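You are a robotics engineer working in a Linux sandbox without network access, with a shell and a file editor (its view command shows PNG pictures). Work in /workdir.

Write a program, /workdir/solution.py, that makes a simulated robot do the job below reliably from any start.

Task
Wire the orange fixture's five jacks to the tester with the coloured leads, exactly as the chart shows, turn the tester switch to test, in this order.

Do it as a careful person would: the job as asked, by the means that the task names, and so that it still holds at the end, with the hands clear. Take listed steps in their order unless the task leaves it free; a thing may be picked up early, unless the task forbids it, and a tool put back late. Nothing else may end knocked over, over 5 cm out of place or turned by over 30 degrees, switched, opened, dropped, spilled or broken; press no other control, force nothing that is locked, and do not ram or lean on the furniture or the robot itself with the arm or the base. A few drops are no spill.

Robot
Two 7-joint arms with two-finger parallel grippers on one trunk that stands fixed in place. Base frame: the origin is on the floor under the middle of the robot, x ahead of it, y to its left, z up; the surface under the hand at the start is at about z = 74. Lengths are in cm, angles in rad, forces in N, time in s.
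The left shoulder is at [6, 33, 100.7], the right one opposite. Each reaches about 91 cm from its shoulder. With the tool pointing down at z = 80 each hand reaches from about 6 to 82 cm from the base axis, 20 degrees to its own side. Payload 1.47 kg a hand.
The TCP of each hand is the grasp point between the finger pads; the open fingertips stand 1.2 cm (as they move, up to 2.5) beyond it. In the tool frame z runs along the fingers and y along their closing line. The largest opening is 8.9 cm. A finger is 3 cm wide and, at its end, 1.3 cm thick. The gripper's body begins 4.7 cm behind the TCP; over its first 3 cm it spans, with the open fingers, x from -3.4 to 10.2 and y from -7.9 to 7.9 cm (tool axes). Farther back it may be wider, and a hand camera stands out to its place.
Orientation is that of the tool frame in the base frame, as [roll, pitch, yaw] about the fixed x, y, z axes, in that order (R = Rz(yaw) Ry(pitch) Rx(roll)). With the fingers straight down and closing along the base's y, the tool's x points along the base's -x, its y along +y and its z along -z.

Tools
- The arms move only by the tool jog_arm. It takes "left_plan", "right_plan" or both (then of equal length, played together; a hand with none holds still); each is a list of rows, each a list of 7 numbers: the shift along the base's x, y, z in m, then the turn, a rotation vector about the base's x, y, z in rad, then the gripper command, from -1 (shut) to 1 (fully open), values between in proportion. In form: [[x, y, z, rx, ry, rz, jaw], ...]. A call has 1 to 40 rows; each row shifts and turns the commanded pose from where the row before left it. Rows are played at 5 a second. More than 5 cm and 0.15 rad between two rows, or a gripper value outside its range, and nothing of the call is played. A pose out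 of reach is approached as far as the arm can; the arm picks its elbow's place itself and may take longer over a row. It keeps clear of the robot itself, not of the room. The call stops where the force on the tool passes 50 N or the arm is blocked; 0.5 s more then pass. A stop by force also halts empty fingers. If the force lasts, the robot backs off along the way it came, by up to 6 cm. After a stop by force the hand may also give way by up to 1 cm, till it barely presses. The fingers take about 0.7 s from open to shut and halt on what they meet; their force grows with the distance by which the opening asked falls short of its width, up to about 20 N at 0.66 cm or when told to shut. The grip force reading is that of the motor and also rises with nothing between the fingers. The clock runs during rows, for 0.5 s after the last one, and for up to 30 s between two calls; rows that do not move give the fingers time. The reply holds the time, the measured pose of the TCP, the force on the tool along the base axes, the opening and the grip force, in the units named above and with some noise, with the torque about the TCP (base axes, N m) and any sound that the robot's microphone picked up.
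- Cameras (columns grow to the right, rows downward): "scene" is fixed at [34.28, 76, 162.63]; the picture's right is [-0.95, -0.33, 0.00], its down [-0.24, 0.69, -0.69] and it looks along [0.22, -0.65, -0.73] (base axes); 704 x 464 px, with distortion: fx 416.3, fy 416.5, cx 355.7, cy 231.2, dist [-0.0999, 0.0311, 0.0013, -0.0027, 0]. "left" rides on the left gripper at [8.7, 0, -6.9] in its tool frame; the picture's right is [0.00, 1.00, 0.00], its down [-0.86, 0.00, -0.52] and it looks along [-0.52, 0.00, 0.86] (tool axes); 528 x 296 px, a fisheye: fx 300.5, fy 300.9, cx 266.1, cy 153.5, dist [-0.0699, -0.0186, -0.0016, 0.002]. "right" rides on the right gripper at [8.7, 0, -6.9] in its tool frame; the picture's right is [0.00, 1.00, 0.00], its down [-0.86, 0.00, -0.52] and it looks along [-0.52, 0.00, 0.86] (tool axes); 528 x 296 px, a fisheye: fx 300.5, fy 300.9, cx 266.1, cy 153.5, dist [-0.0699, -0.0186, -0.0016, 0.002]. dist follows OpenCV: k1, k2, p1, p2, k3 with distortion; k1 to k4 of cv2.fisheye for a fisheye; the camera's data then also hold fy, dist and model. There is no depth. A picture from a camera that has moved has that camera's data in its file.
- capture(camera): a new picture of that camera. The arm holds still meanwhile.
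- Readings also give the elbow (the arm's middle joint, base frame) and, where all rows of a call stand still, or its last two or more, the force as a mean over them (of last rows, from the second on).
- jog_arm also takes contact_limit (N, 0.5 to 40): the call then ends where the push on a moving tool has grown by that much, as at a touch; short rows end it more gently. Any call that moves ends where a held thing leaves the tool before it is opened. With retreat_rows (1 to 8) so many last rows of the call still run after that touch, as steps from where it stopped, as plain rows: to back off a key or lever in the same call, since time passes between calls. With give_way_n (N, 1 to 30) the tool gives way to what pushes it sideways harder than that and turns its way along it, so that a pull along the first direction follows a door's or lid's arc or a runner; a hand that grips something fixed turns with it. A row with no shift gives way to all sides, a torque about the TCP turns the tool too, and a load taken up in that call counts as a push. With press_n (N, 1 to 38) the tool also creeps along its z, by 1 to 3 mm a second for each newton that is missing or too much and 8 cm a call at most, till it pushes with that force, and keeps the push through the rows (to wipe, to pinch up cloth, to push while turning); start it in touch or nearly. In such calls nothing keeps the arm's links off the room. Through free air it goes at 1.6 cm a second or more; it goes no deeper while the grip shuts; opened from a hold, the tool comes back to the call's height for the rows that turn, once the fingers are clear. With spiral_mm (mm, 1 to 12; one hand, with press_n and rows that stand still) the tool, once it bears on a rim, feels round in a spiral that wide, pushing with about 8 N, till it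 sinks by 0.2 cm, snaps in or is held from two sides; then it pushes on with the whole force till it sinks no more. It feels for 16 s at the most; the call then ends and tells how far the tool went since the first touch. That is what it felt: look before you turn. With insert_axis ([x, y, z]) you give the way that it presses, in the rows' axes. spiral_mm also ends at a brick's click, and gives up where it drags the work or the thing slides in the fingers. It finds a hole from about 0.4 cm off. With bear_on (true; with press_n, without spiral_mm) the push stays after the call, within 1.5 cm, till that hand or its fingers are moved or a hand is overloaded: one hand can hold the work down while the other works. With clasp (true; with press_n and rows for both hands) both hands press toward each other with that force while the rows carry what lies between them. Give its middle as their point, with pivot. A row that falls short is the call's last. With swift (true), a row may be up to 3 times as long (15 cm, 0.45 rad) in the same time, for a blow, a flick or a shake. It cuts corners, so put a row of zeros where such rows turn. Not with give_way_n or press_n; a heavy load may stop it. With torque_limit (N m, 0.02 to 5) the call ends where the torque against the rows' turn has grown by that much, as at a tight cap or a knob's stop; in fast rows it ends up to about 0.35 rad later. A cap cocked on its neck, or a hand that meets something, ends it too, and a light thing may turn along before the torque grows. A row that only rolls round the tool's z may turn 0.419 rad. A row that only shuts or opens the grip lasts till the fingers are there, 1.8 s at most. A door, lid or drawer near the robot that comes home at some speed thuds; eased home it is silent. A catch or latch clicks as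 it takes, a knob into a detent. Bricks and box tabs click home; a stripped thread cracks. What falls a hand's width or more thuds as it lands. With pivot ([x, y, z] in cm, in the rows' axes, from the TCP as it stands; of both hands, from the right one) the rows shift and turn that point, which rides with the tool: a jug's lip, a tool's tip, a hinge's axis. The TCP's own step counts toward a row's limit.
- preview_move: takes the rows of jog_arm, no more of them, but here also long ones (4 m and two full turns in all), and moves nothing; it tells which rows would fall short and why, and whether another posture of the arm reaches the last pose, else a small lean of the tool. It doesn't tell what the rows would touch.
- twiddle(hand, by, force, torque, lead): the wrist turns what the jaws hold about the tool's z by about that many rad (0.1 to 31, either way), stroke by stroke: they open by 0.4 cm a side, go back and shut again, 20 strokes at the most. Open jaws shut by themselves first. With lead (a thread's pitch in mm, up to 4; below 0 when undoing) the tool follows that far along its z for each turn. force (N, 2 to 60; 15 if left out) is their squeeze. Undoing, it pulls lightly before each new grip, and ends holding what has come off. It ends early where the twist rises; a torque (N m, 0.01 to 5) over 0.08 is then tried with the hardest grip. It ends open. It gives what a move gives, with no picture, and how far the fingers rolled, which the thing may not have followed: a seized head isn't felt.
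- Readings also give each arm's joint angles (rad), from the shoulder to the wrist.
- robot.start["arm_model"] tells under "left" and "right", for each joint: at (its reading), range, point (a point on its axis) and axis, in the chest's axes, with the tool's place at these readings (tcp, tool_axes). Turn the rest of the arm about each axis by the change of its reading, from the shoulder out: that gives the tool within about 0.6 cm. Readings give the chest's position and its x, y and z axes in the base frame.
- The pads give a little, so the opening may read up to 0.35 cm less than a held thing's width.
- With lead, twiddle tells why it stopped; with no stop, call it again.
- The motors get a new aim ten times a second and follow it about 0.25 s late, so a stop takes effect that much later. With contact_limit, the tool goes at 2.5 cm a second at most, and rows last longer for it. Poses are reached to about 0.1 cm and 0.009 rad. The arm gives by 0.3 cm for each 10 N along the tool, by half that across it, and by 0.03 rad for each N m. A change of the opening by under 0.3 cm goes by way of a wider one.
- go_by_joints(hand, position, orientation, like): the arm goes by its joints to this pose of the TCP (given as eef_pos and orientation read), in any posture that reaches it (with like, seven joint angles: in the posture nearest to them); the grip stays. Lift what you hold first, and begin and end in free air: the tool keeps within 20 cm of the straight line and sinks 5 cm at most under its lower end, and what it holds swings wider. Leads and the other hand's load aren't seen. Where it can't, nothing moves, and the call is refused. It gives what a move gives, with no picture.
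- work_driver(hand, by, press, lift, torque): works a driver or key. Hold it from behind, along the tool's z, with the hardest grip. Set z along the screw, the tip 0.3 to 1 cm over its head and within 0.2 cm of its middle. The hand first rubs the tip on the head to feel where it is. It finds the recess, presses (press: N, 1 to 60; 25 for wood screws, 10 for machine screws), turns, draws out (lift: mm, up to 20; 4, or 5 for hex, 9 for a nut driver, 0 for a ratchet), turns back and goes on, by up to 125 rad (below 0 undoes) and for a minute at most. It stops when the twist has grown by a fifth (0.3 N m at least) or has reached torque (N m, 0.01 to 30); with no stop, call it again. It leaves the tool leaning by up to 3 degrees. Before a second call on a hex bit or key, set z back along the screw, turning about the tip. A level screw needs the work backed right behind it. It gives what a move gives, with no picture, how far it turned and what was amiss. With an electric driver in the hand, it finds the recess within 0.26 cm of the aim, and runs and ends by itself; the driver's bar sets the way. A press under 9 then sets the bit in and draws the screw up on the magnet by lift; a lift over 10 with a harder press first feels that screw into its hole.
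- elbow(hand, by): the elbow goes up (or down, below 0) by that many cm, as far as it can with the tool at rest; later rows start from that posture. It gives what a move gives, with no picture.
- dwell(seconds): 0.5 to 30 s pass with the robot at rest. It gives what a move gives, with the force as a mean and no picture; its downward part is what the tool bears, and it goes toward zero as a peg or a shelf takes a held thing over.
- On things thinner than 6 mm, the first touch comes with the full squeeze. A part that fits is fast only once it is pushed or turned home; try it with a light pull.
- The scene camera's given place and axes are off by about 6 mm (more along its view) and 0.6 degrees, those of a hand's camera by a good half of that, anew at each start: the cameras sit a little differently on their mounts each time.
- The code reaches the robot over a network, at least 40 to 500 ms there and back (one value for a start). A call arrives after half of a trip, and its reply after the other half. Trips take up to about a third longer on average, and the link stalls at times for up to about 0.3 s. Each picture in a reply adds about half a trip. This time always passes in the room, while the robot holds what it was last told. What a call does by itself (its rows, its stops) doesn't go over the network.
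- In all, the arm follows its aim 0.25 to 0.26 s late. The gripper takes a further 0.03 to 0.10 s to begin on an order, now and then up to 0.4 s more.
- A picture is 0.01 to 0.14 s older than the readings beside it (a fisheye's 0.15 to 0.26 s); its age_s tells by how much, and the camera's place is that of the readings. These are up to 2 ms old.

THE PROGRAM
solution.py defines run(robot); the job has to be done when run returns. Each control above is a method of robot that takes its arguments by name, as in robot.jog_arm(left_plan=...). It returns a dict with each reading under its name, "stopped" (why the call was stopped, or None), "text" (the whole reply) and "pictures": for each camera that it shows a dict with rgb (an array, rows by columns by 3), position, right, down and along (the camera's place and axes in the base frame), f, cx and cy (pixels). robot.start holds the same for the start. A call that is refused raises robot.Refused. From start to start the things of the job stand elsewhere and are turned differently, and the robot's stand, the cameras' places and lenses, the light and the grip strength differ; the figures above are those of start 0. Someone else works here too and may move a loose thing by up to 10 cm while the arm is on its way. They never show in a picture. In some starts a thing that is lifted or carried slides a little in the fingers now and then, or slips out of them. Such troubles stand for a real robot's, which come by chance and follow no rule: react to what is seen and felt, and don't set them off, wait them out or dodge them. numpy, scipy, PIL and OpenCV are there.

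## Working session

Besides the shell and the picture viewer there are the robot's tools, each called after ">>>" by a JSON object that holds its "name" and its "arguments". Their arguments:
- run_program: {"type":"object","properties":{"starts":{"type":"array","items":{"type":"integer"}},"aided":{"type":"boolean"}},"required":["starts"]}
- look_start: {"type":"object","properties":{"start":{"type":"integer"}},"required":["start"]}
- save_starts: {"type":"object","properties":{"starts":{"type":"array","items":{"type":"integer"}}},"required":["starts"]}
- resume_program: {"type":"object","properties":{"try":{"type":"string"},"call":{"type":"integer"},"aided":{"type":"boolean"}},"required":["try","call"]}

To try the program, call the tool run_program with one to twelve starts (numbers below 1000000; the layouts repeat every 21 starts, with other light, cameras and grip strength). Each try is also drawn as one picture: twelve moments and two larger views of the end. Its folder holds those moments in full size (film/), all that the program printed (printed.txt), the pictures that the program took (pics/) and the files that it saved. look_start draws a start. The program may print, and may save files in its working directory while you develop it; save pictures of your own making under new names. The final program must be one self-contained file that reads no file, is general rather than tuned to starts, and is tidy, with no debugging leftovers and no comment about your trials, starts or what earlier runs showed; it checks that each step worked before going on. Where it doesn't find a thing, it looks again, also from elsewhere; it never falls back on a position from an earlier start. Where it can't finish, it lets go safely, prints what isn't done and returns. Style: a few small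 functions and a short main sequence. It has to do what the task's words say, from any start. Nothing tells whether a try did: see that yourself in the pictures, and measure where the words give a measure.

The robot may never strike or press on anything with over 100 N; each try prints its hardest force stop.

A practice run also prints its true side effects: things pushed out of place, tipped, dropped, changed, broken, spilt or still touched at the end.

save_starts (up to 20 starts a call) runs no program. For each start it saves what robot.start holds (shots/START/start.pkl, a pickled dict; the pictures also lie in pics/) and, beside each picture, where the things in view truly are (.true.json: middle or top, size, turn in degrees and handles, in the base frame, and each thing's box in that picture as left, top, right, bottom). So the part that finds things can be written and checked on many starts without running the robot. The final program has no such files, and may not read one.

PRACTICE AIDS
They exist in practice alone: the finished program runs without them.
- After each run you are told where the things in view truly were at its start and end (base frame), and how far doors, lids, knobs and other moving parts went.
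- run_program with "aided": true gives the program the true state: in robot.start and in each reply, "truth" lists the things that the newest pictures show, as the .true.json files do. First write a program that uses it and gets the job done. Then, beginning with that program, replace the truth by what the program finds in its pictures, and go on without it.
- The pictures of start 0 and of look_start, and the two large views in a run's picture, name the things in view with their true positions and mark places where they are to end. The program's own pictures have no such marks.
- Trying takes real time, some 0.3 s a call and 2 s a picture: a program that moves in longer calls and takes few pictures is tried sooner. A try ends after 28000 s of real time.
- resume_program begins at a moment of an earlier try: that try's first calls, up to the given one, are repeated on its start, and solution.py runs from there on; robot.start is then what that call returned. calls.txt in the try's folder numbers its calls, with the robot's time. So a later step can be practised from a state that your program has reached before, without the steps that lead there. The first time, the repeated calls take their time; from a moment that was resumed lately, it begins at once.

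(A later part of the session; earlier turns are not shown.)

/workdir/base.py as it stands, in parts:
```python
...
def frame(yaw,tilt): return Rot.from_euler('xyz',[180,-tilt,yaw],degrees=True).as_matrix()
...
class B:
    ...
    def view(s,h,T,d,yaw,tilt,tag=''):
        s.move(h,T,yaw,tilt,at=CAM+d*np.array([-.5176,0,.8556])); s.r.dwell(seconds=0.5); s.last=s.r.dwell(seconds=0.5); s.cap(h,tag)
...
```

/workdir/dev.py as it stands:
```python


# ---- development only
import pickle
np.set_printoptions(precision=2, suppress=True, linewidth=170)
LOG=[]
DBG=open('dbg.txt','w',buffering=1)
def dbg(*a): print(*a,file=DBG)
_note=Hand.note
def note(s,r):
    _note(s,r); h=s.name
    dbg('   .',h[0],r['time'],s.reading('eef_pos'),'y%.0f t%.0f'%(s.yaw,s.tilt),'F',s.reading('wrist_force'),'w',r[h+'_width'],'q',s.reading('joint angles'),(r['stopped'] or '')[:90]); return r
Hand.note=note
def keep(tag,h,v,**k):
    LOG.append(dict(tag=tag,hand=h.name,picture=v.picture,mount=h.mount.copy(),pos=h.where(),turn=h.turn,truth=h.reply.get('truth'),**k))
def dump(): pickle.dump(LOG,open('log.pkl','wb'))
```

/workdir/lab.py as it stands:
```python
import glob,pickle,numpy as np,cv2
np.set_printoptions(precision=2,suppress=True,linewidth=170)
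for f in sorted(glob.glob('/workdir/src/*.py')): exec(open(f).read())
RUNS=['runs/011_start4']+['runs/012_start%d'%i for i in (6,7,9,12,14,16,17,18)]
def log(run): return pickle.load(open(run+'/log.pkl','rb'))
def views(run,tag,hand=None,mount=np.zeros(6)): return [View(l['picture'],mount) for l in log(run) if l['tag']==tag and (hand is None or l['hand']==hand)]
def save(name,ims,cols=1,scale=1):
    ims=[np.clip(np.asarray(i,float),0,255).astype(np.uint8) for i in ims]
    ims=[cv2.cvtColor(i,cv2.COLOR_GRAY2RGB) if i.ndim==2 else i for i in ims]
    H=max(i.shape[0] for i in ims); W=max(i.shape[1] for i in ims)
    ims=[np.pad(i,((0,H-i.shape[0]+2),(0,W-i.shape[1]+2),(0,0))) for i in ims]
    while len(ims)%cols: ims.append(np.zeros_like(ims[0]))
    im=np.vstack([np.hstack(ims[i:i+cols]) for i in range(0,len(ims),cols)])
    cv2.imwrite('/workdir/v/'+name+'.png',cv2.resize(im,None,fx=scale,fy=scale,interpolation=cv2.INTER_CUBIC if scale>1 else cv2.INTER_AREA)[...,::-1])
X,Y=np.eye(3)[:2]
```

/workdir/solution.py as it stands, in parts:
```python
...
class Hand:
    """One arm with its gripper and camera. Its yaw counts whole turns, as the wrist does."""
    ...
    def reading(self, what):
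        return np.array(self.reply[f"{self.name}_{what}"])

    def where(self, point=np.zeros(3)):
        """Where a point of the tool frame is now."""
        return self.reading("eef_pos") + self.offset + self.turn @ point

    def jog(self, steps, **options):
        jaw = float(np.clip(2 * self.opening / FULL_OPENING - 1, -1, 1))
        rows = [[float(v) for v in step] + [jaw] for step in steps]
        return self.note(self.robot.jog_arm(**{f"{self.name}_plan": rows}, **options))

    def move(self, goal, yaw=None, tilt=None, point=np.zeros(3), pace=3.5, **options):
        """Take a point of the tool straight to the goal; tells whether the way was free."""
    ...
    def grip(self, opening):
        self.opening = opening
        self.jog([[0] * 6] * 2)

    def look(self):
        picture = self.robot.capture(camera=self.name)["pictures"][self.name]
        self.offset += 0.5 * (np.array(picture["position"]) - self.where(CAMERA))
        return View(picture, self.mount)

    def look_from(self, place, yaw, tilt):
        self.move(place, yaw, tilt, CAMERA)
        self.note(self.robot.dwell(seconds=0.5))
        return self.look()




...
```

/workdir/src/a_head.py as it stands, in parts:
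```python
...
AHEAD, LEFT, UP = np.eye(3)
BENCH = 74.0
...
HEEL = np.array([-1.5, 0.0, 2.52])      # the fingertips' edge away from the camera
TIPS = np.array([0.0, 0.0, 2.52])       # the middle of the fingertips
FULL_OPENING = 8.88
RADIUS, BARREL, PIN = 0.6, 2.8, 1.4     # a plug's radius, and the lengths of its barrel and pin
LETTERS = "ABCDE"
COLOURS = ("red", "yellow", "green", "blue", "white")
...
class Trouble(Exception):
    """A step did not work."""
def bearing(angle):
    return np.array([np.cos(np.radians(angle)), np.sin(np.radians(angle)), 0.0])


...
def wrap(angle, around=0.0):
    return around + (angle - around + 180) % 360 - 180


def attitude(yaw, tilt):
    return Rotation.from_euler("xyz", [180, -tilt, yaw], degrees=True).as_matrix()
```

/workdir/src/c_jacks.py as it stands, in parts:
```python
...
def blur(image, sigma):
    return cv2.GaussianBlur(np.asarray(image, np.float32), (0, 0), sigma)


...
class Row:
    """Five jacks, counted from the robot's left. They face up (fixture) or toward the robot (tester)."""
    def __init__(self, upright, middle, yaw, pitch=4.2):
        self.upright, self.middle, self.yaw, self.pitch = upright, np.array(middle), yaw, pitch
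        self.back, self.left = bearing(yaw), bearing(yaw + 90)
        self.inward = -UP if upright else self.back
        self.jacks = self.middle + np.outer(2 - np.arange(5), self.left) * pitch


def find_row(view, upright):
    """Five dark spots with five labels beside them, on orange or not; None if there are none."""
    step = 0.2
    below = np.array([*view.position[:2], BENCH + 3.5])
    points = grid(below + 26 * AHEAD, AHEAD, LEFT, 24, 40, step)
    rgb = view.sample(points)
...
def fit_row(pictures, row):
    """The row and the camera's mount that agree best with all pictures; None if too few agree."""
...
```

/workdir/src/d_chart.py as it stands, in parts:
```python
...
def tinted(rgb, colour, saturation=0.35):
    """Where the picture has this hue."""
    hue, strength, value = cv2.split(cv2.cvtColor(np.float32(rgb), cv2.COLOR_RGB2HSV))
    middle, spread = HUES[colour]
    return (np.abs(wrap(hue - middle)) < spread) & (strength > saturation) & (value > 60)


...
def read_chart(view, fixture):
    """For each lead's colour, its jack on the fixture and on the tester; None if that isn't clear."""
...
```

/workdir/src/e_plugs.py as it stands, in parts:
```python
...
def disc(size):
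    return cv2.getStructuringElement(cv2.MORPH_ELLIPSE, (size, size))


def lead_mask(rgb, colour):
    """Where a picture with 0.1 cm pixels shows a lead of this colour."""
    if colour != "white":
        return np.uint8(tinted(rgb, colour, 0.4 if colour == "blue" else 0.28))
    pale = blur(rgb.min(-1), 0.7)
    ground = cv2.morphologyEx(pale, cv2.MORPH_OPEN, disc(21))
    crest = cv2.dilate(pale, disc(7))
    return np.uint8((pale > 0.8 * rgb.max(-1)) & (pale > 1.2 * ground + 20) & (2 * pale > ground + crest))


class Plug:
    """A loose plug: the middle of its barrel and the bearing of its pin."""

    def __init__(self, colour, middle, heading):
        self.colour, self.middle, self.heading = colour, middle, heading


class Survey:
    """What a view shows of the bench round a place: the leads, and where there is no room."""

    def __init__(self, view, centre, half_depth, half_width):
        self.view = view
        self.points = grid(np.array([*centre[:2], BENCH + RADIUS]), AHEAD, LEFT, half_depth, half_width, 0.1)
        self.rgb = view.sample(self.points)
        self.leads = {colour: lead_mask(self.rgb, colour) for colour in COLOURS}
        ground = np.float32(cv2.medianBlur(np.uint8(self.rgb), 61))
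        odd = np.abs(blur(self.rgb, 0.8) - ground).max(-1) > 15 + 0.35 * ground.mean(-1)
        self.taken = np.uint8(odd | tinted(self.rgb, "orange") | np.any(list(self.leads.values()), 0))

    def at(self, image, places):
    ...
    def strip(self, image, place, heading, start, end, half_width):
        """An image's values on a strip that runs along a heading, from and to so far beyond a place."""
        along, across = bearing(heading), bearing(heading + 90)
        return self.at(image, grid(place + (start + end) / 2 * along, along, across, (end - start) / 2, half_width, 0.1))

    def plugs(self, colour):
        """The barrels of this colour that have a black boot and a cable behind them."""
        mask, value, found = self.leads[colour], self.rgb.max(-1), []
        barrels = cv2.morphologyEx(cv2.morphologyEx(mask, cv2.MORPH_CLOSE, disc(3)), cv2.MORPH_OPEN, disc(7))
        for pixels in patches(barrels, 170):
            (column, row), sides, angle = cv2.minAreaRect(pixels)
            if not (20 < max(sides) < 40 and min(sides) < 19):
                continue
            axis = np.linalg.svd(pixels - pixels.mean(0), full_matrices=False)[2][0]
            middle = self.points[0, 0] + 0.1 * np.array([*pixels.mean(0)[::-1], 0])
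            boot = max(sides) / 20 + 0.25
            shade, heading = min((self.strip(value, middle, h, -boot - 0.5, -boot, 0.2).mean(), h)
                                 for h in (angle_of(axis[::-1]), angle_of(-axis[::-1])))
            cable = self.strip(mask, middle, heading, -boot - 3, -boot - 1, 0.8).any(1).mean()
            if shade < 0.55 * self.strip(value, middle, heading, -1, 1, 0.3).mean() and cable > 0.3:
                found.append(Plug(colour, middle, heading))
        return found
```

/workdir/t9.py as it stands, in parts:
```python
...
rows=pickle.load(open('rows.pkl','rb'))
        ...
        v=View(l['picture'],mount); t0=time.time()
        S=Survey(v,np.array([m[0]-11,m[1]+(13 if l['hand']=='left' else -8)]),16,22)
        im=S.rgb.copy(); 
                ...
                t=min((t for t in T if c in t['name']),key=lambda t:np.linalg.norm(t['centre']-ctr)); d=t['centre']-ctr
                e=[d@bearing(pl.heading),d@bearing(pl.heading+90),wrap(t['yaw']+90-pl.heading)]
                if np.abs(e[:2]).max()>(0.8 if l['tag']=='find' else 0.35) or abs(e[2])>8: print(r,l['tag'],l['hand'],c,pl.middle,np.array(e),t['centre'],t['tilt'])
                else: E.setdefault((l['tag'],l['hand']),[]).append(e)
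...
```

View /workdir/v/a.png

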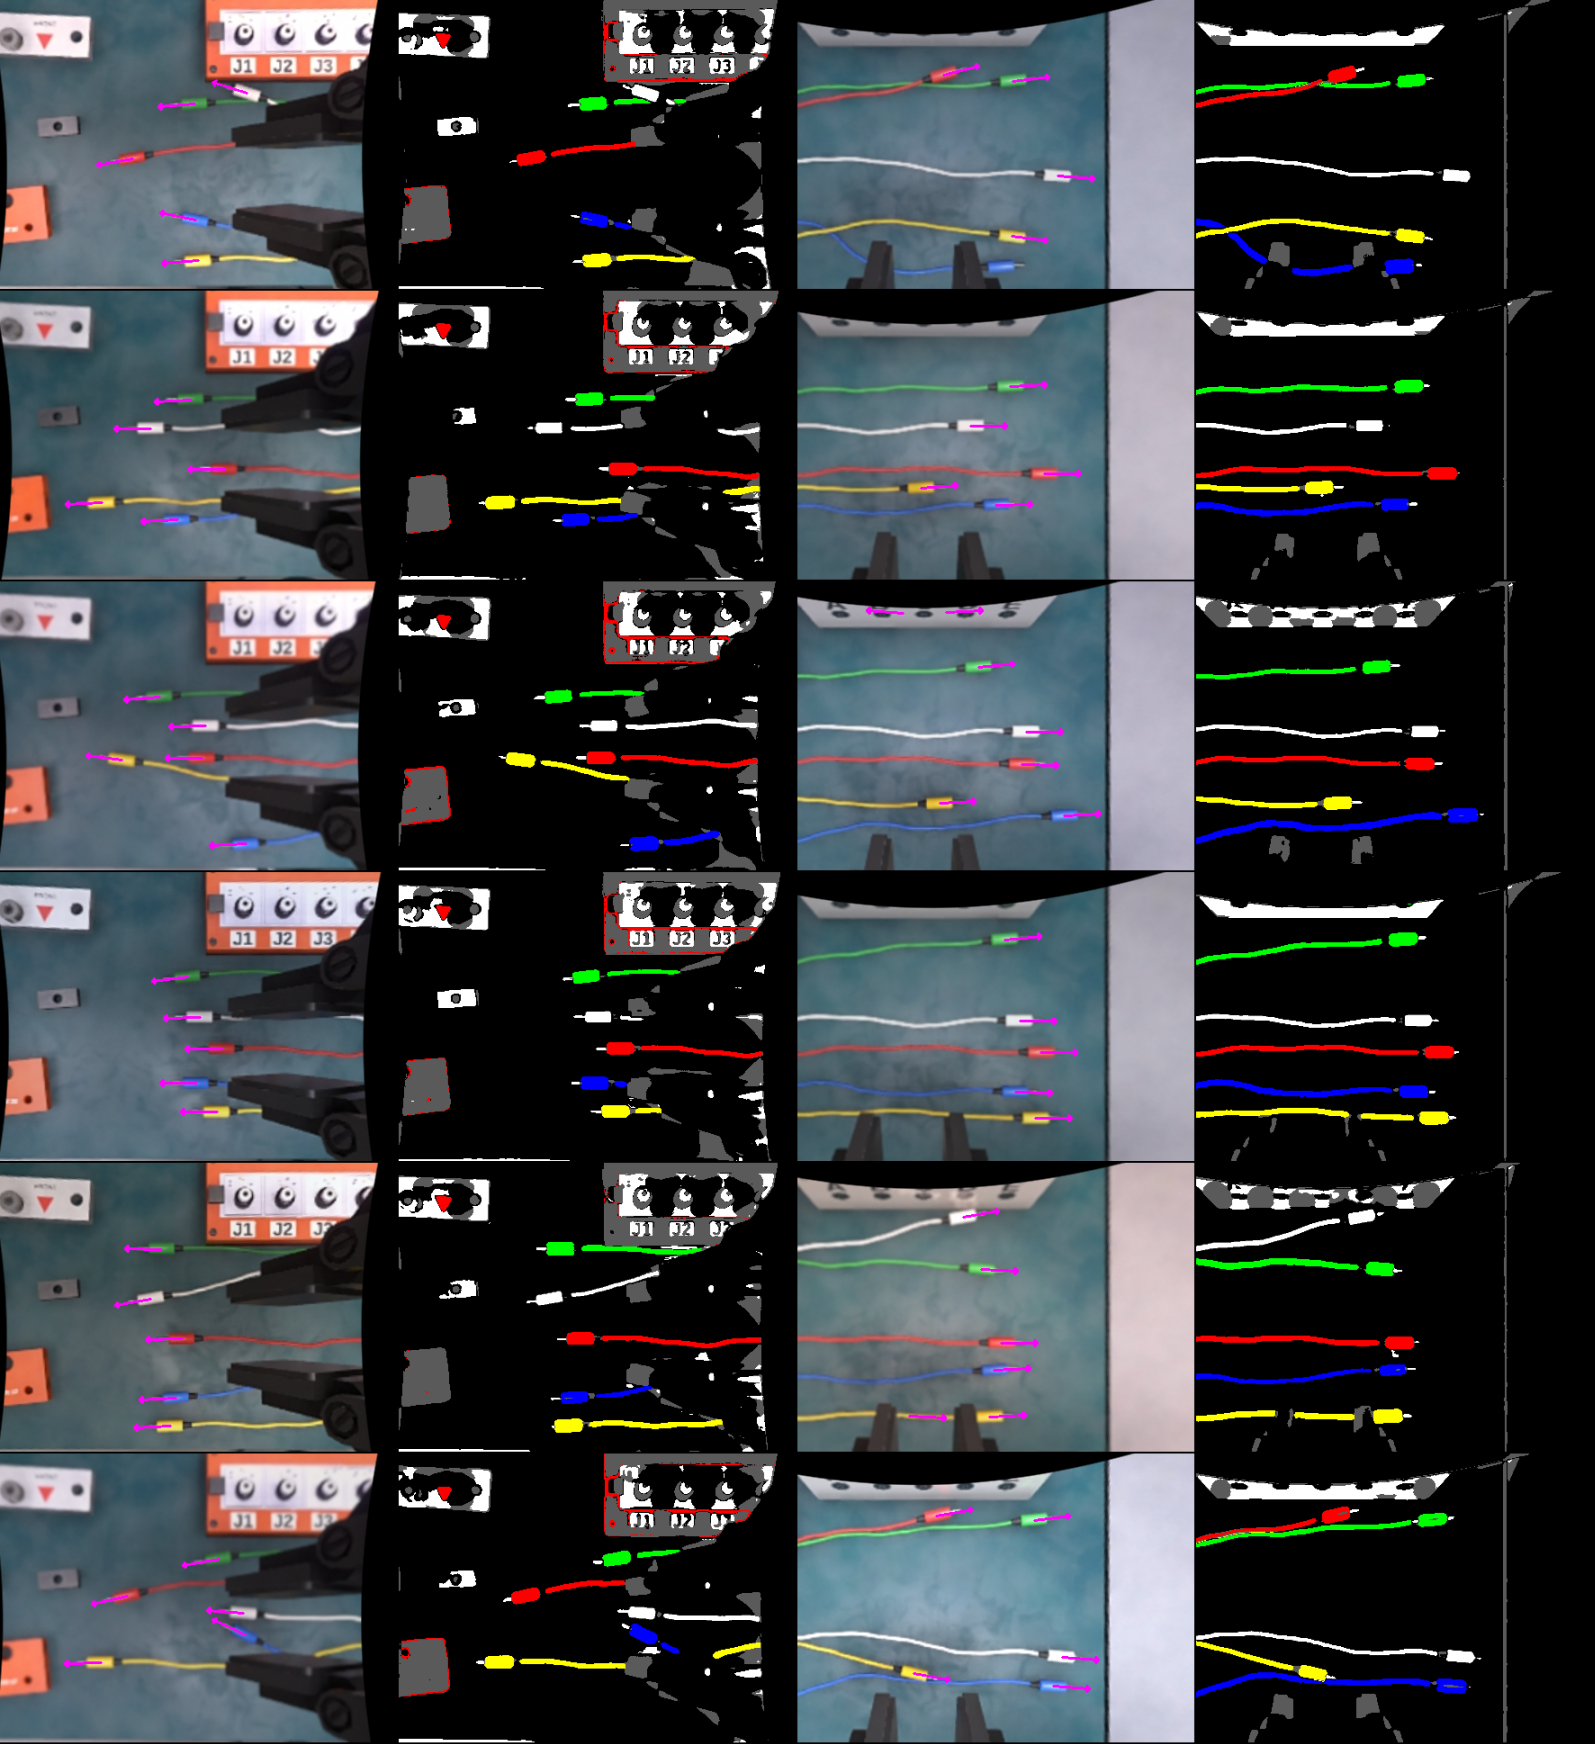

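```bash
cd /workdir
python3 - <<'EOF'
s=open('/workdir/src/e_plugs.py').read()
a=s.index('def lead_mask'); b=s.index('class Plug:')
s=s[:a]+'''def lead_mask(rgb, colour):
    """Where a picture with 0.1 cm pixels shows a lead of this colour."""
    if colour == "white":
        strength = blur(rgb.min(-1), 0.7)
        ground = cv2.morphologyEx(strength, cv2.MORPH_OPEN, disc(21))
        likely = (strength > 0.8 * rgb.max(-1)) & (strength > 1.2 * ground + 20)
    else:
        likely = tinted(rgb, colour, 0.4 if colour == "blue" else 0.28)
        strength, ground = blur(np.ptp(rgb, axis=-1) * likely, 0.7), 0
    return np.uint8(likely & (2 * strength > ground + cv2.dilate(strength, disc(7))))


'''+s[b:]
s=s.replace('''    def __init__(self, view, centre, half_depth, half_width):''','''    def __init__(self, view, rows, centre, half_depth, half_width):''')
s=s.replace('''        self.leads = {colour: lead_mask(self.rgb, colour) for colour in COLOURS}
''','''        self.leads = {colour: lead_mask(self.rgb, colour) for colour in COLOURS}
        sight = (view.position - self.points) / (view.position[2] - BENCH)
        built = np.any([row.covers(self.points + h * sight) for row in rows for h in (0, 1.5, 3, 7.5)], 0)
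        self.leads["white"][built] = 0
''')
s=s.replace('''np.uint8(odd | tinted''','''np.uint8(odd | built | tinted''')
s=s.replace("if not (20 < max(sides) < 40 and min(sides) < 19):","if not (20 < max(sides) < 36 and 8.5 < min(sides) < 18):")
s=s.replace("(column, row), sides, angle = cv2.minAreaRect(pixels)","sides = cv2.minAreaRect(pixels)[1]")
open('/workdir/src/e_plugs.py','w').write(s)
s=open('/workdir/src/c_jacks.py').read()
s=s.replace('''        self.jacks = self.middle + np.outer(2 - np.arange(5), self.left) * pitch
''','''        self.jacks = self.middle + np.outer(2 - np.arange(5), self.left) * pitch

    def covers(self, points, margin=0.0):
        """Which points lie in the fixture or the tester, or within the margin of it."""
        local = (points - self.middle) @ np.array([self.back, self.left, UP]).T
        return np.any([np.all((local > np.array(low) - margin) & (local < np.array(high) + margin), -1)
                       for low, high in (FIXTURE_SHAPE if self.upright else TESTER_SHAPE)], 0)
''')
open('/workdir/src/c_jacks.py','w').write(s)
s=open('/workdir/src/a_head.py').read()
s=s.replace('LETTERS =','''# Boxes round the middle jack, as their lowest and highest corners (back, left, up)
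FIXTURE_SHAPE = [((-4.9, -12.5, -6), (5, 12.5, -1.8)), ((-1, -9.4, -6), (1, 9.4, 0))]
TESTER_SHAPE = [((0, -11.2, -6), (10.5, 11.2, 4.7))]
LETTERS =''')
open('/workdir/src/a_head.py','w').write(s)
s=open('/workdir/t9.py').read()
s=s.replace("S=Survey(v,","S=Survey(v,[Row(h=='left',*rows[r,h][:3]) for h in ('left','right')],")
s=s.replace("wrap(t['yaw']+90-pl.heading)]","wrap(2*(t['yaw']+90-pl.heading))/2]").replace("(0.8 if l['tag']=='find' else 0.35) or abs(e[2])>8","0.8 or pl.heading*(1 if t['centre'][1]>12 else -1)<0")
open('/workdir/t9.py','w').write(s)
EOF
python3 t9.py | tail -25
```

```text
runs/012_start18 find left green [65.54 33.2  74.6 ] [-1.65  1.81 17.68] [63.4, 32.3, 77.3] 92
runs/012_start18 survey left green [64.19 31.89 74.6 ] [ 0.09  0.84 10.29] [63.4, 32.3, 77.3] 92
('find', 'right') 40 [-0.07 -0.08 -2.69] [0.11 0.11 6.25]
('find', 'left') 42 [-0.18  0.07  1.49] [0.16 0.11 2.32]
('survey', 'left') 41 [-0.03 -0.01  0.1 ] [0.11 0.09 2.13]
('close', 'left') 85 [-0.09  0.02  0.16] [0.17 0.14 2.39]
('survey', 'right') 41 [-0.06 -0.03 -2.25] [0.12 0.11 6.52]
('close', 'right') 69 [ 0.09 -0.09 -1.79] [0.12 0.12 5.35]
('survey0', 'right') 42 [-0.11 -0.02 -2.02] [0.15 0.1  7.9 ]
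0.3001575469970703
```

```bash
cd /workdir && cat > src/f_handle.py <<'EOF'
# ---------------------------------------------------------------- handling the plugs

NARROW = 2.0    # the opening with which the fingers go down round a plug


class Station:
    """A hand with the row of jacks that it serves, and the way it holds a plug for them."""

    def __init__(self, hand, row, rows):
        self.hand, self.row, self.rows = hand, row, rows
        self.side = 1 if row.upright else -1                            # its plugs lie to the left or right
        self.tilt, self.setback = (45, 0.85) if row.upright else (15, 1.9)  # of the heel, behind the barrel's middle
        self.plugging = (row.yaw + 150, self.tilt - 90) if row.upright else (row.yaw, self.tilt)

    def yaw_for(self, heading):
        return wrap(heading, -30 * self.side)


def strikes(rows, heel, yaw, tilt):
    """Whether the narrowly opened hand would meet the fixture or the tester."""
    outline = np.array([(x, side * y, z) for side in (-1, 0, 1) for xs, y, z in HAND_SHAPE for x in xs])
    points = heel + (outline - HEEL) @ attitude(yaw, tilt).T
    return any(row.covers(points, 0.2).any() for row in rows)


def crowding(survey, heel, heading):
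    """How much of the ground on which the fingers would come down is taken (cm2)."""
    sides = [heel + side * (NARROW / 2 + 0.7) * bearing(heading + 90) for side in (-1, 1)]
    return sum(survey.strip(survey.taken, place, heading, -0.6, 1.6, 0.7).sum() for place in sides) / 100


def heel_for(station, plug):
    return plug.middle - station.setback * bearing(plug.heading) - (RADIUS - 0.08) * UP


def hindrance(station, survey, plug):
    heel = heel_for(station, plug)
    return np.inf if strikes(station.rows, heel, plug.heading, station.tilt) else crowding(survey, heel, plug.heading)


def rise(hand, height):
    """Take the fingertips straight up to this height over the bench."""
    tips = hand.where(TIPS)
    if tips[2] < BENCH + height - 0.5:
        hand.move(np.array([*tips[:2], BENCH + height]), point=TIPS)


def survey_from(station, place, yaw, half_depth, half_width):
    """Look straight down from this place, with the fingers out of the way."""
    hand = station.hand
    rise(hand, 12)
    hand.opening = FULL_OPENING
    return Survey(hand.look_from(place, yaw, 31), station.rows, place, half_depth, half_width)


def pick(station, plug):
    """Take the plug by its barrel; gives the pin's tip and direction in the tool frame."""
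    hand = station.hand
    survey = survey_from(station, plug.middle + 25 * UP, station.yaw_for(plug.heading), 9, 9)
    keep('close',hand,survey.view,colour=plug.colour)
    seen = [p for p in survey.plugs(plug.colour) if np.linalg.norm(p.middle - plug.middle) < 4]
    if not seen or hindrance(station, survey, seen[0]) > 0.3:
        raise Trouble(f"the {plug.colour} plug is no longer free to take")
    plug = seen[0]
    heel, yaw = heel_for(station, plug), station.yaw_for(plug.heading)
    hand.opening = NARROW
    hand.move(heel + 9 * UP, yaw, station.tilt, HEEL)
    hand.move(heel + 2.5 * UP, yaw, station.tilt, HEEL, contact_limit=5)
    hand.move(heel, yaw, station.tilt, HEEL, pace=0.5, contact_limit=4)
    dbg('heel err',hand.where(HEEL)-heel)
    if hand.where(HEEL)[2] > heel[2] + 0.25:
        raise Trouble(f"the fingers did not get down beside the {plug.colour} plug")
    hand.grip(0)
    keep('held0',hand,hand.look(),colour=plug.colour)
    if not 1.05 < hand.reading("width") < 1.45:
        raise Trouble(f"the {plug.colour} plug is not in the fingers")
    axis = np.array([np.cos(np.radians(station.tilt)), 0, np.sin(np.radians(station.tilt))])
    tip = (plug.middle + (BARREL / 2 + PIN) * bearing(plug.heading) - hand.where()) @ hand.turn
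    return tip * [1, 0, 1], axis


def insert(station, colour, tip, index):
    """Carry the held plug to its jack and push it home."""
    hand, row = station.hand, station.row
    jack, (yaw, tilt) = row.jacks[index], station.plugging
    back = -hand.turn[:, 0] * [1, 1, 0]
    hand.move(hand.where(tip) + 2.5 * UP, point=tip)
    hand.move(hand.where(tip) + 7 * UP + 3 * back, point=tip)
    hand.move(jack - 4 * row.inward + (0 if row.upright else 4) * UP, yaw, tilt, tip, pace=2.5)
    hand.move(jack - 2 * row.inward, yaw, tilt, tip, contact_limit=8)
    hand.note(hand.robot.dwell(seconds=0.5))
    keep('held1',hand,hand.look(),colour=colour,tip=tip,jack=jack)
    hand.move(jack - 0.4 * row.inward, yaw, tilt, tip, contact_limit=5)
    dbg('before',hand.where(tip)-jack)
    r=hand.jog([[0] * 6] * 5, press_n=15, spiral_mm=5, insert_axis=row.inward.tolist())
    dbg('AFTER',hand.name,colour,hand.where(tip)-jack,r['time'],r['text'][:330])
    depth = (hand.where(tip) - jack) @ row.inward
    keep('held2',hand,hand.look(),colour=colour,tip=tip,jack=jack)
    if depth < PIN - 0.35:
        hand.move(jack - 3 * row.inward, point=tip)
        raise Trouble(f"the {colour} plug did not go in")
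    hand.grip(2.6)
    hand.move(hand.where() - 6 * hand.turn[:, 2])


EOF
python3 - <<'EOF'
s=open('/workdir/src/a_head.py').read()
s=s.replace('LETTERS =','''# The outline of the narrowly opened hand in the tool frame: (places along x, half width, z)
HAND_SHAPE = [((-1.5, 1.5), 2.3, 2.52), ((-1.5, 1.5), 2.7, 0), ((-2, 2), 5.2, -1), ((-3.4, 3, 10.2), 5.4, -4.7),
              ((-4, 3, 11), 5.4, -9)]
LETTERS =''')
open('/workdir/src/a_head.py','w').write(s)
EOF
cat > src/h_main.py <<'EOF'
# ---------------------------------------------------------------- the job

# Places for the camera (back, left, up from the middle jack), each with the hand's yaw and tilt
FIXTURE_VIEWS = [((-15, 0, 20), -180, -10), ((-6, -7, 27), -90, 15), ((-1, 0, 20), 0, 20), ((-6, -2, 27), 90, 35),
                 ((-8, 5, 15), 150, 0)]
TESTER_VIEWS = [((-17, 0, 14), 180, -20), ((-12, 8, 20), 140, 0), ((-14, 0, 23), 90, 30), ((-13, 0, 23), -90, 30),
                ((-12, -6, 20), -90, 10)]


def near(row, offset):
    return row.middle + np.array(offset) @ [row.back, row.left, UP]


def park(hand, side):
    rise(hand, 14)
    hand.move(np.array([40, 36 * side, BENCH + 29]), tilt=10)


def sight_row(hand, upright):
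    side = 1 if upright else -1
    for x, y in ((36, 4 + 18 * side), (42, 4 + 30 * side), (42, 4 + 8 * side), (30, 4 + 22 * side)):
        row = find_row(hand.look_from(np.array([x, y, BENCH + 38]), -180 * side, -10), upright)
        if row:
            return row
    raise Trouble(f"the {'fixture' if upright else 'tester'} is not to be seen")


def measure_row(hand, row):
    pictures = [hand.look_from(near(row, offset), row.yaw + yaw, tilt).picture
                for offset, yaw, tilt in (FIXTURE_VIEWS if row.upright else TESTER_VIEWS)]
    row, hand.mount = fit_row(pictures, row)
    dbg('ROW',row.middle,row.yaw,hand.mount)
    return row


def wire(station, jacks):
    hand, row = station.hand, station.row
    todo = sorted(jacks, key=lambda colour: -station.side * jacks[colour])
    for _ in range(7):
        if not todo: break
        survey = survey_from(station, near(row, (-14, 13 if row.upright else -6, 34)), row.yaw + 90 * station.side, 18, 22)
        keep('survey',hand,survey.view)
        plugs = [max(found, key=lambda p: station.side * p.middle[1]) for found in map(survey.plugs, todo) if found]
        dbg('PLUGS',[(p.colour,p.middle[:2].round(1).tolist(),round(p.heading),round(hindrance(station, survey, p),2)) for p in plugs])
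        free = [p for p in plugs if hindrance(station, survey, p) < 0.15]
        if not free:
            print('none free',todo); break
        plug = free[0]
        try:
            tip, axis = pick(station, plug)
            insert(station, plug.colour, tip, jacks[plug.colour])
            todo.remove(plug.colour)
        except Trouble as trouble:
            print(trouble)
            hand.grip(2.6)


def run(robot):
    left, right = Hand(robot, "left", -180), Hand(robot, "right", 180)
    try:
        tester = sight_row(right, False)
        park(right, -1)
        fixture = sight_row(left, True)
        chart = read_chart(left.look_from(near(fixture, (-26, 0, 34)), -180, -38), fixture)
        fixture = measure_row(left, fixture)
        park(left, 1)
        tester = measure_row(right, tester)
        wire(Station(right, tester, [fixture, tester]), {colour: ends[1] for colour, ends in chart.items()})
        park(right, -1)
        wire(Station(left, fixture, [fixture, tester]), {colour: ends[0] for colour, ends in chart.items()})
        park(left, 1)
    finally:
        dump()
EOF
cat > build.sh <<'EOF'
#!/bin/sh
cd /workdir; cat src/*.py dev.py > solution.py; python3 -c "import solution" && rm -f dbg.txt && wc -l solution.py
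EOF
chmod +x build.sh; ./build.sh
```

```text
568 solution.py
```

>>> {"name": "run_program", "arguments": {"starts": [6], "aided": true}}

```text
start 6: the program ran to its end; ended at 344 s after 235 calls; force stops 0; side effects: none; picture: runs/013_start6/film.png
truly, at the start (base frame, cm): red test lead middle [52.3, 5.5, 74.2]; red plug middle [52.3, 31.4, 74.6], turned -177.0 degrees; red plug middle [52.3, -20.4, 74.6], turned -1.0 degrees; yellow test lead middle [49.7, 19.0, 74.2]; yellow plug middle [48.6, 44.9, 74.6], turned -177.0 degrees; yellow plug middle [50.7, -6.9, 74.6], turned -1.0 degrees; green test lead middle [61.0, 9.2, 74.2]; green plug middle [60.1, 35.1, 74.6], turned 2.0 degrees; green plug middle [61.9, -16.7, 74.6], turned -178.0 degrees; blue test lead middle [47.8, 10.7, 74.2]; blue plug middle [46.7, 36.6, 74.6], turned 2.0 degrees; blue plug middle [48.9, -15.2, 74.6], turned 2.0 degrees; white test lead middle [57.2, 13.5, 74.2]; white plug middle [56.9, 39.4, 74.6], turned 0.0 degrees; white plug middle [57.6, -12.3, 74.6], turned 1.0 degrees; tester switch middle [72.8, -7.0, 83.7], turned to 0.0 degrees (shut 0.0, open 90.0)
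truly, at the end (base frame, cm): red test lead middle [61.4, 12.3, 80.7]; red plug middle [67.1, 29.4, 79.6], turned -175.0 degrees; red plug middle [66.4, -2.8, 77.8], turned 89.0 degrees; yellow test lead middle [62.6, 6.7, 78.1]; yellow plug middle [67.1, 25.2, 79.4], turned -39.0 degrees; yellow plug middle [66.4, -11.2, 77.8], turned 89.0 degrees; green test lead middle [61.0, 9.2, 74.2]; green plug middle [60.1, 35.1, 74.6], turned 2.0 degrees; green plug middle [61.9, -16.7, 74.6], turned -178.0 degrees; blue test lead middle [61.6, 0.1, 79.7]; blue plug middle [67.1, 16.8, 79.7], turned -21.0 degrees; blue plug middle [66.4, -15.4, 77.8], turned 95.0 degrees; white test lead middle [60.4, 4.1, 77.4]; white plug middle [67.1, 12.6, 79.4], turned -20.0 degrees; white plug middle [66.4, -7.0, 77.8], turned 91.0 degrees; tester switch middle [72.8, -7.0, 83.7], turned to 0.0 degrees (shut 0.0, open 90.0)
truly, parts that move: tester switch turns from 0 (shut) to 90 (open) degrees: 0 at the start, 0 to 0 on the way, 0 at the end
none free ['green']
none free ['green']
```

```bash
cd /workdir && grep -v '^   \.' runs/013_start6/dbg.txt | cut -c1-420 | head -60
```

```text
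ROW [67.12 21.15 78.28] 0.0965828510097402 [-0.04  0.52  0.31  0.    0.   -0.  ]
ROW [67.73 -6.99 77.86] -0.15533262094955747 [-0.05  0.07 -0.11 -0.01 -0.    0.01]
PLUGS [('green', [62.2, -16.5], -89, inf), ('red', [52.5, -20.3], -90, np.float64(0.0)), ('white', [57.8, -12.2], -89, np.float64(0.0)), ('yellow', [50.9, -6.6], -88, np.float64(1.29)), ('blue', [49.0, -14.9], -88, np.float64(0.0))]
heel err [ 0.1   0.01 -0.04]
before [-0.43  0.06 -0.06]
AFTER right red [ 1.35  0.02 -0.22] 86.1 time: 86.1
left_eef_pos: [40.06, 35.81, 103.01]
left_orientation: [3.14, -0.176, 2.616]
left_wrist_force: [-0.2, -1.1, 0.3]
left_mean force: [0.18, -0.09, 0.13]
left_torque: [0.01, 0.0, -0.01]
left_width: 8.89
left_grip_force: 0.1
left_joint angles: [1.639, 0.948, -2.138, 2.133, 0.588, 1.684, 1.894]
left_elbow: [8.88, 10.58, 120
PLUGS [('green', [62.2, -16.5], -89, inf), ('white', [57.8, -12.2], -88, np.float64(0.0)), ('yellow', [50.9, -6.6], -88, np.float64(0.28)), ('blue', [49.0, -14.9], -88, np.float64(0.0))]
heel err [ 0.16 -0.05 -0.03]
before [-0.32 -0.04 -0.03]
AFTER right white [ 1.41 -0.   -0.25] 118.4 time: 118.4
left_eef_pos: [40.06, 35.81, 103.01]
left_orientation: [3.14, -0.176, 2.616]
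left_wrist_force: [0.5, -0.8, -0.1]
left_mean force: [0.05, 0.03, -0.05]
left_torque: [0.0, -0.02, 0.05]
left_width: 8.89
left_grip_force: 0.1
left_joint angles: [1.639, 0.949, -2.138, 2.133, 0.59, 1.686, 1.894]
left_elbow: [8.88, 10.58, 120
PLUGS [('green', [62.2, -16.6], -88, inf), ('yellow', [50.9, -6.6], -88, np.float64(0.32)), ('blue', [49.0, -14.9], -86, np.float64(0.0))]
heel err [0.03 0.04 0.03]
before [-0.34 -0.05 -0.04]
AFTER right blue [ 1.41 -0.   -0.32] 150.4 time: 150.4
left_eef_pos: [40.07, 35.81, 103.01]
left_orientation: [3.14, -0.176, 2.616]
left_wrist_force: [0.5, 0.8, 0.2]
left_mean force: [0.22, 0.04, 0.03]
left_torque: [-0.01, 0.01, 0.0]
left_width: 8.89
left_grip_force: 0.1
left_joint angles: [1.637, 0.949, -2.138, 2.133, 0.59, 1.686, 1.894]
left_elbow: [9.07, 10.31, 120.08
PLUGS [('yellow', [50.9, -6.6], -87, np.float64(0.0))]
heel err [ 0.02  0.11 -0.01]
before [-0.31 -0.03 -0.02]
AFTER right yellow [ 1.5   0.02 -0.28] 189.9 time: 189.9
left_eef_pos: [40.06, 35.81, 103.01]
left_orientation: [3.14, -0.176, 2.616]
left_wrist_force: [0.9, 0.1, -0.5]
left_mean force: [0.02, 0.07, 0.03]
left_torque: [0.01, 0.01, 0.01]
left_width: 8.89
left_grip_force: 0.1
left_joint angles: [1.637, 0.951, -2.138, 2.133, 0.59, 1.686, 1.892]
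left_elbow: [8.99, 10.75, 120.1
PLUGS []
PLUGS [('white', [56.9, 38.4], 87, np.float64(0.0)), ('blue', [47.3, 27.8], 102, np.float64(1.12)), ('green', [60.1, 35.0], 91, inf), ('yellow', [49.1, 33.4], 95, np.float64(0.0)), ('red', [54.1, 31.1], 88, np.float64(0.55))]
heel err [0.11 0.02 0.01]
before [ 0.04 -0.02  0.42]
AFTER left white [ 0.23 -0.16 -1.46] 228.8 time: 228.8
left_eef_pos: [65.1, 13.8, 81.0]
```

View /workdir/runs/013_start6/film.png

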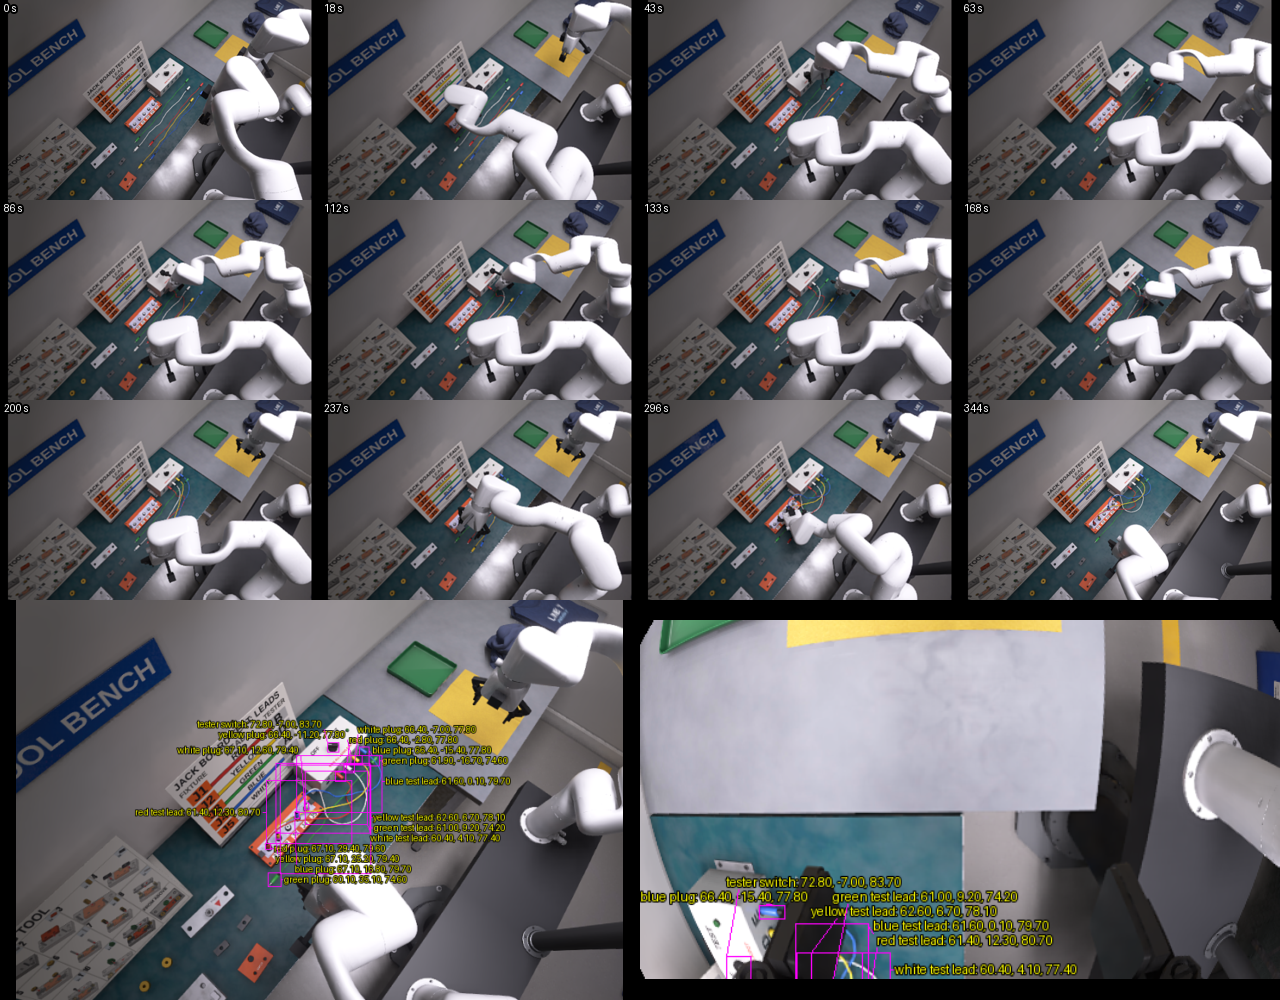

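```bash
cd /workdir
cat > show.py <<'EOF'
from lab import *
import sys
run,tags=sys.argv[1],sys.argv[2].split(','); hand=sys.argv[3] if len(sys.argv)>3 and sys.argv[3]!='-' else None
sc=float(sys.argv[4]) if len(sys.argv)>4 else 0.75; sl=eval('np.s_[%s]'%sys.argv[5]) if len(sys.argv)>5 else np.s_[:]
ims=[]
for i,l in enumerate(log(run)):
    if l['tag'] in tags and hand in (None,l['hand']):
        im=np.ascontiguousarray(l['picture']['rgb']).copy(); cv2.putText(im,'%d %s %s'%(i,l['tag'],l.get('colour','')),(4,16),0,0.6,(255,255,0),2); ims.append(im)
save('a',ims[sl],max(1,int(3/sc)),sc)
EOF
grep -A400 'AFTER left white' runs/013_start6/dbg.txt | grep -E 'AFTER|PLUGS|before|heel' | cut -c1-200; grep -B1 'AFTER' runs/013_start6/dbg.txt | grep '^   \.' | cut -c1-220; python3 show.py runs/013_start6 survey,held0,held1,held2 left
```

```text
AFTER left white [ 0.23 -0.16 -1.46] 228.8 time: 228.8
PLUGS [('blue', [47.3, 27.8], 105, np.float64(0.92)), ('green', [60.1, 35.0], 93, inf), ('yellow', [49.1, 33.4], 94, np.float64(0.0)), ('red', [54.2, 31.0], 97, np.float64(0.0))]
heel err [-0.16 -0.   -0.  ]
before [-0.01 -0.01  0.44]
AFTER left yellow [ 0.3  -0.19 -1.54] 261.6 time: 261.6
PLUGS [('blue', [48.7, 26.1], 121, np.float64(0.0)), ('green', [60.1, 35.0], 91, inf), ('red', [54.2, 31.0], 97, np.float64(0.0))]
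heel err [ 0.08 -0.01 -0.01]
before [-0.02  0.    0.39]
AFTER left blue [ 0.5  -0.3  -1.07] 295.9 time: 295.9
PLUGS [('green', [60.1, 35.0], 92, inf), ('red', [54.2, 31.0], 96, np.float64(0.0))]
heel err [ 0.01 -0.02 -0.04]
before [ 0.05 -0.01  0.49]
AFTER left red [ 0.17 -0.01 -1.49] 334.4 time: 334.4
PLUGS [('green', [60.1, 35.0], 91, inf)]
   . r 86.1 [65.13 -2.72 80.01] y0 t13 F [-0.3 -0.3 -0.9] w 1.26 q [ 0.56  0.73 -0.08  1.56 -0.11  0.68  0.59] stopped in row 5 (right hand): it sank and bears again, or is held from two sides; the com
   . r 118.4 [65.25 -6.91 80.06] y-0 t12 F [-0.1  0.5 -0.7] w 1.2 q [ 0.45  0.67 -0.02  1.64 -0.17  0.65  0.57] stopped in row 5 (right hand): it sank and bears again, or is held from two sides; the com
   . r 150.4 [ 65.18 -15.33  80.06] y-0 t12 F [ 0.5 -0.2 -0.8] w 1.23 q [ 0.32  0.58 -0.02  1.81 -0.11  0.56  0.41] stopped in row 5 (right hand): it sank and bears again, or is held from two sides; the com
   . r 189.9 [ 65.23 -11.04  80.04] y0 t12 F [0.3 0.1 0. ] w 1.24 q [ 0.34  0.63  0.05  1.71 -0.25  0.65  0.56] stopped in row 5 (right hand): it sank and bears again, or is held from two sides; the com
   . l 228.8 [65.1 13.8 81. ] y150 t-49 F [-1.  -1.3  1.6] w 1.15 q [ 1.24  0.83 -1.01  2.05  2.25  0.66  1.26] stopped in row 5 (left hand): it sank and bears again, or is held from two sides; the comm
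   . l 261.6 [65.1  26.37 80.92] y150 t-50 F [ 1.  -0.1  1.9] w 1.23 q [ 0.87  0.64 -0.88  2.14  2.13  0.74  1.  ] stopped in row 5 (left hand): it sank and bears again, or is held from two sides; the comm
   . l 295.9 [65.12 17.97 81.26] y149 t-53 F [ 0.6 -0.4 -0.4] w 1.24 q [ 0.99  0.64 -0.81  2.1   2.33  0.63  0.95] stopped in row 5 (left hand): it sank and bears again, or is held from two sides; the comm
   . l 334.4 [65.29 30.66 81.11] y149 t-46 F [-1.3 -0.5 -0.1] w 1.25 q [ 0.51  0.52 -0.58  2.09  1.88  0.62  1.01] stopped in row 5 (left hand): it sank and bears again, or is held from two sides; the comm
```

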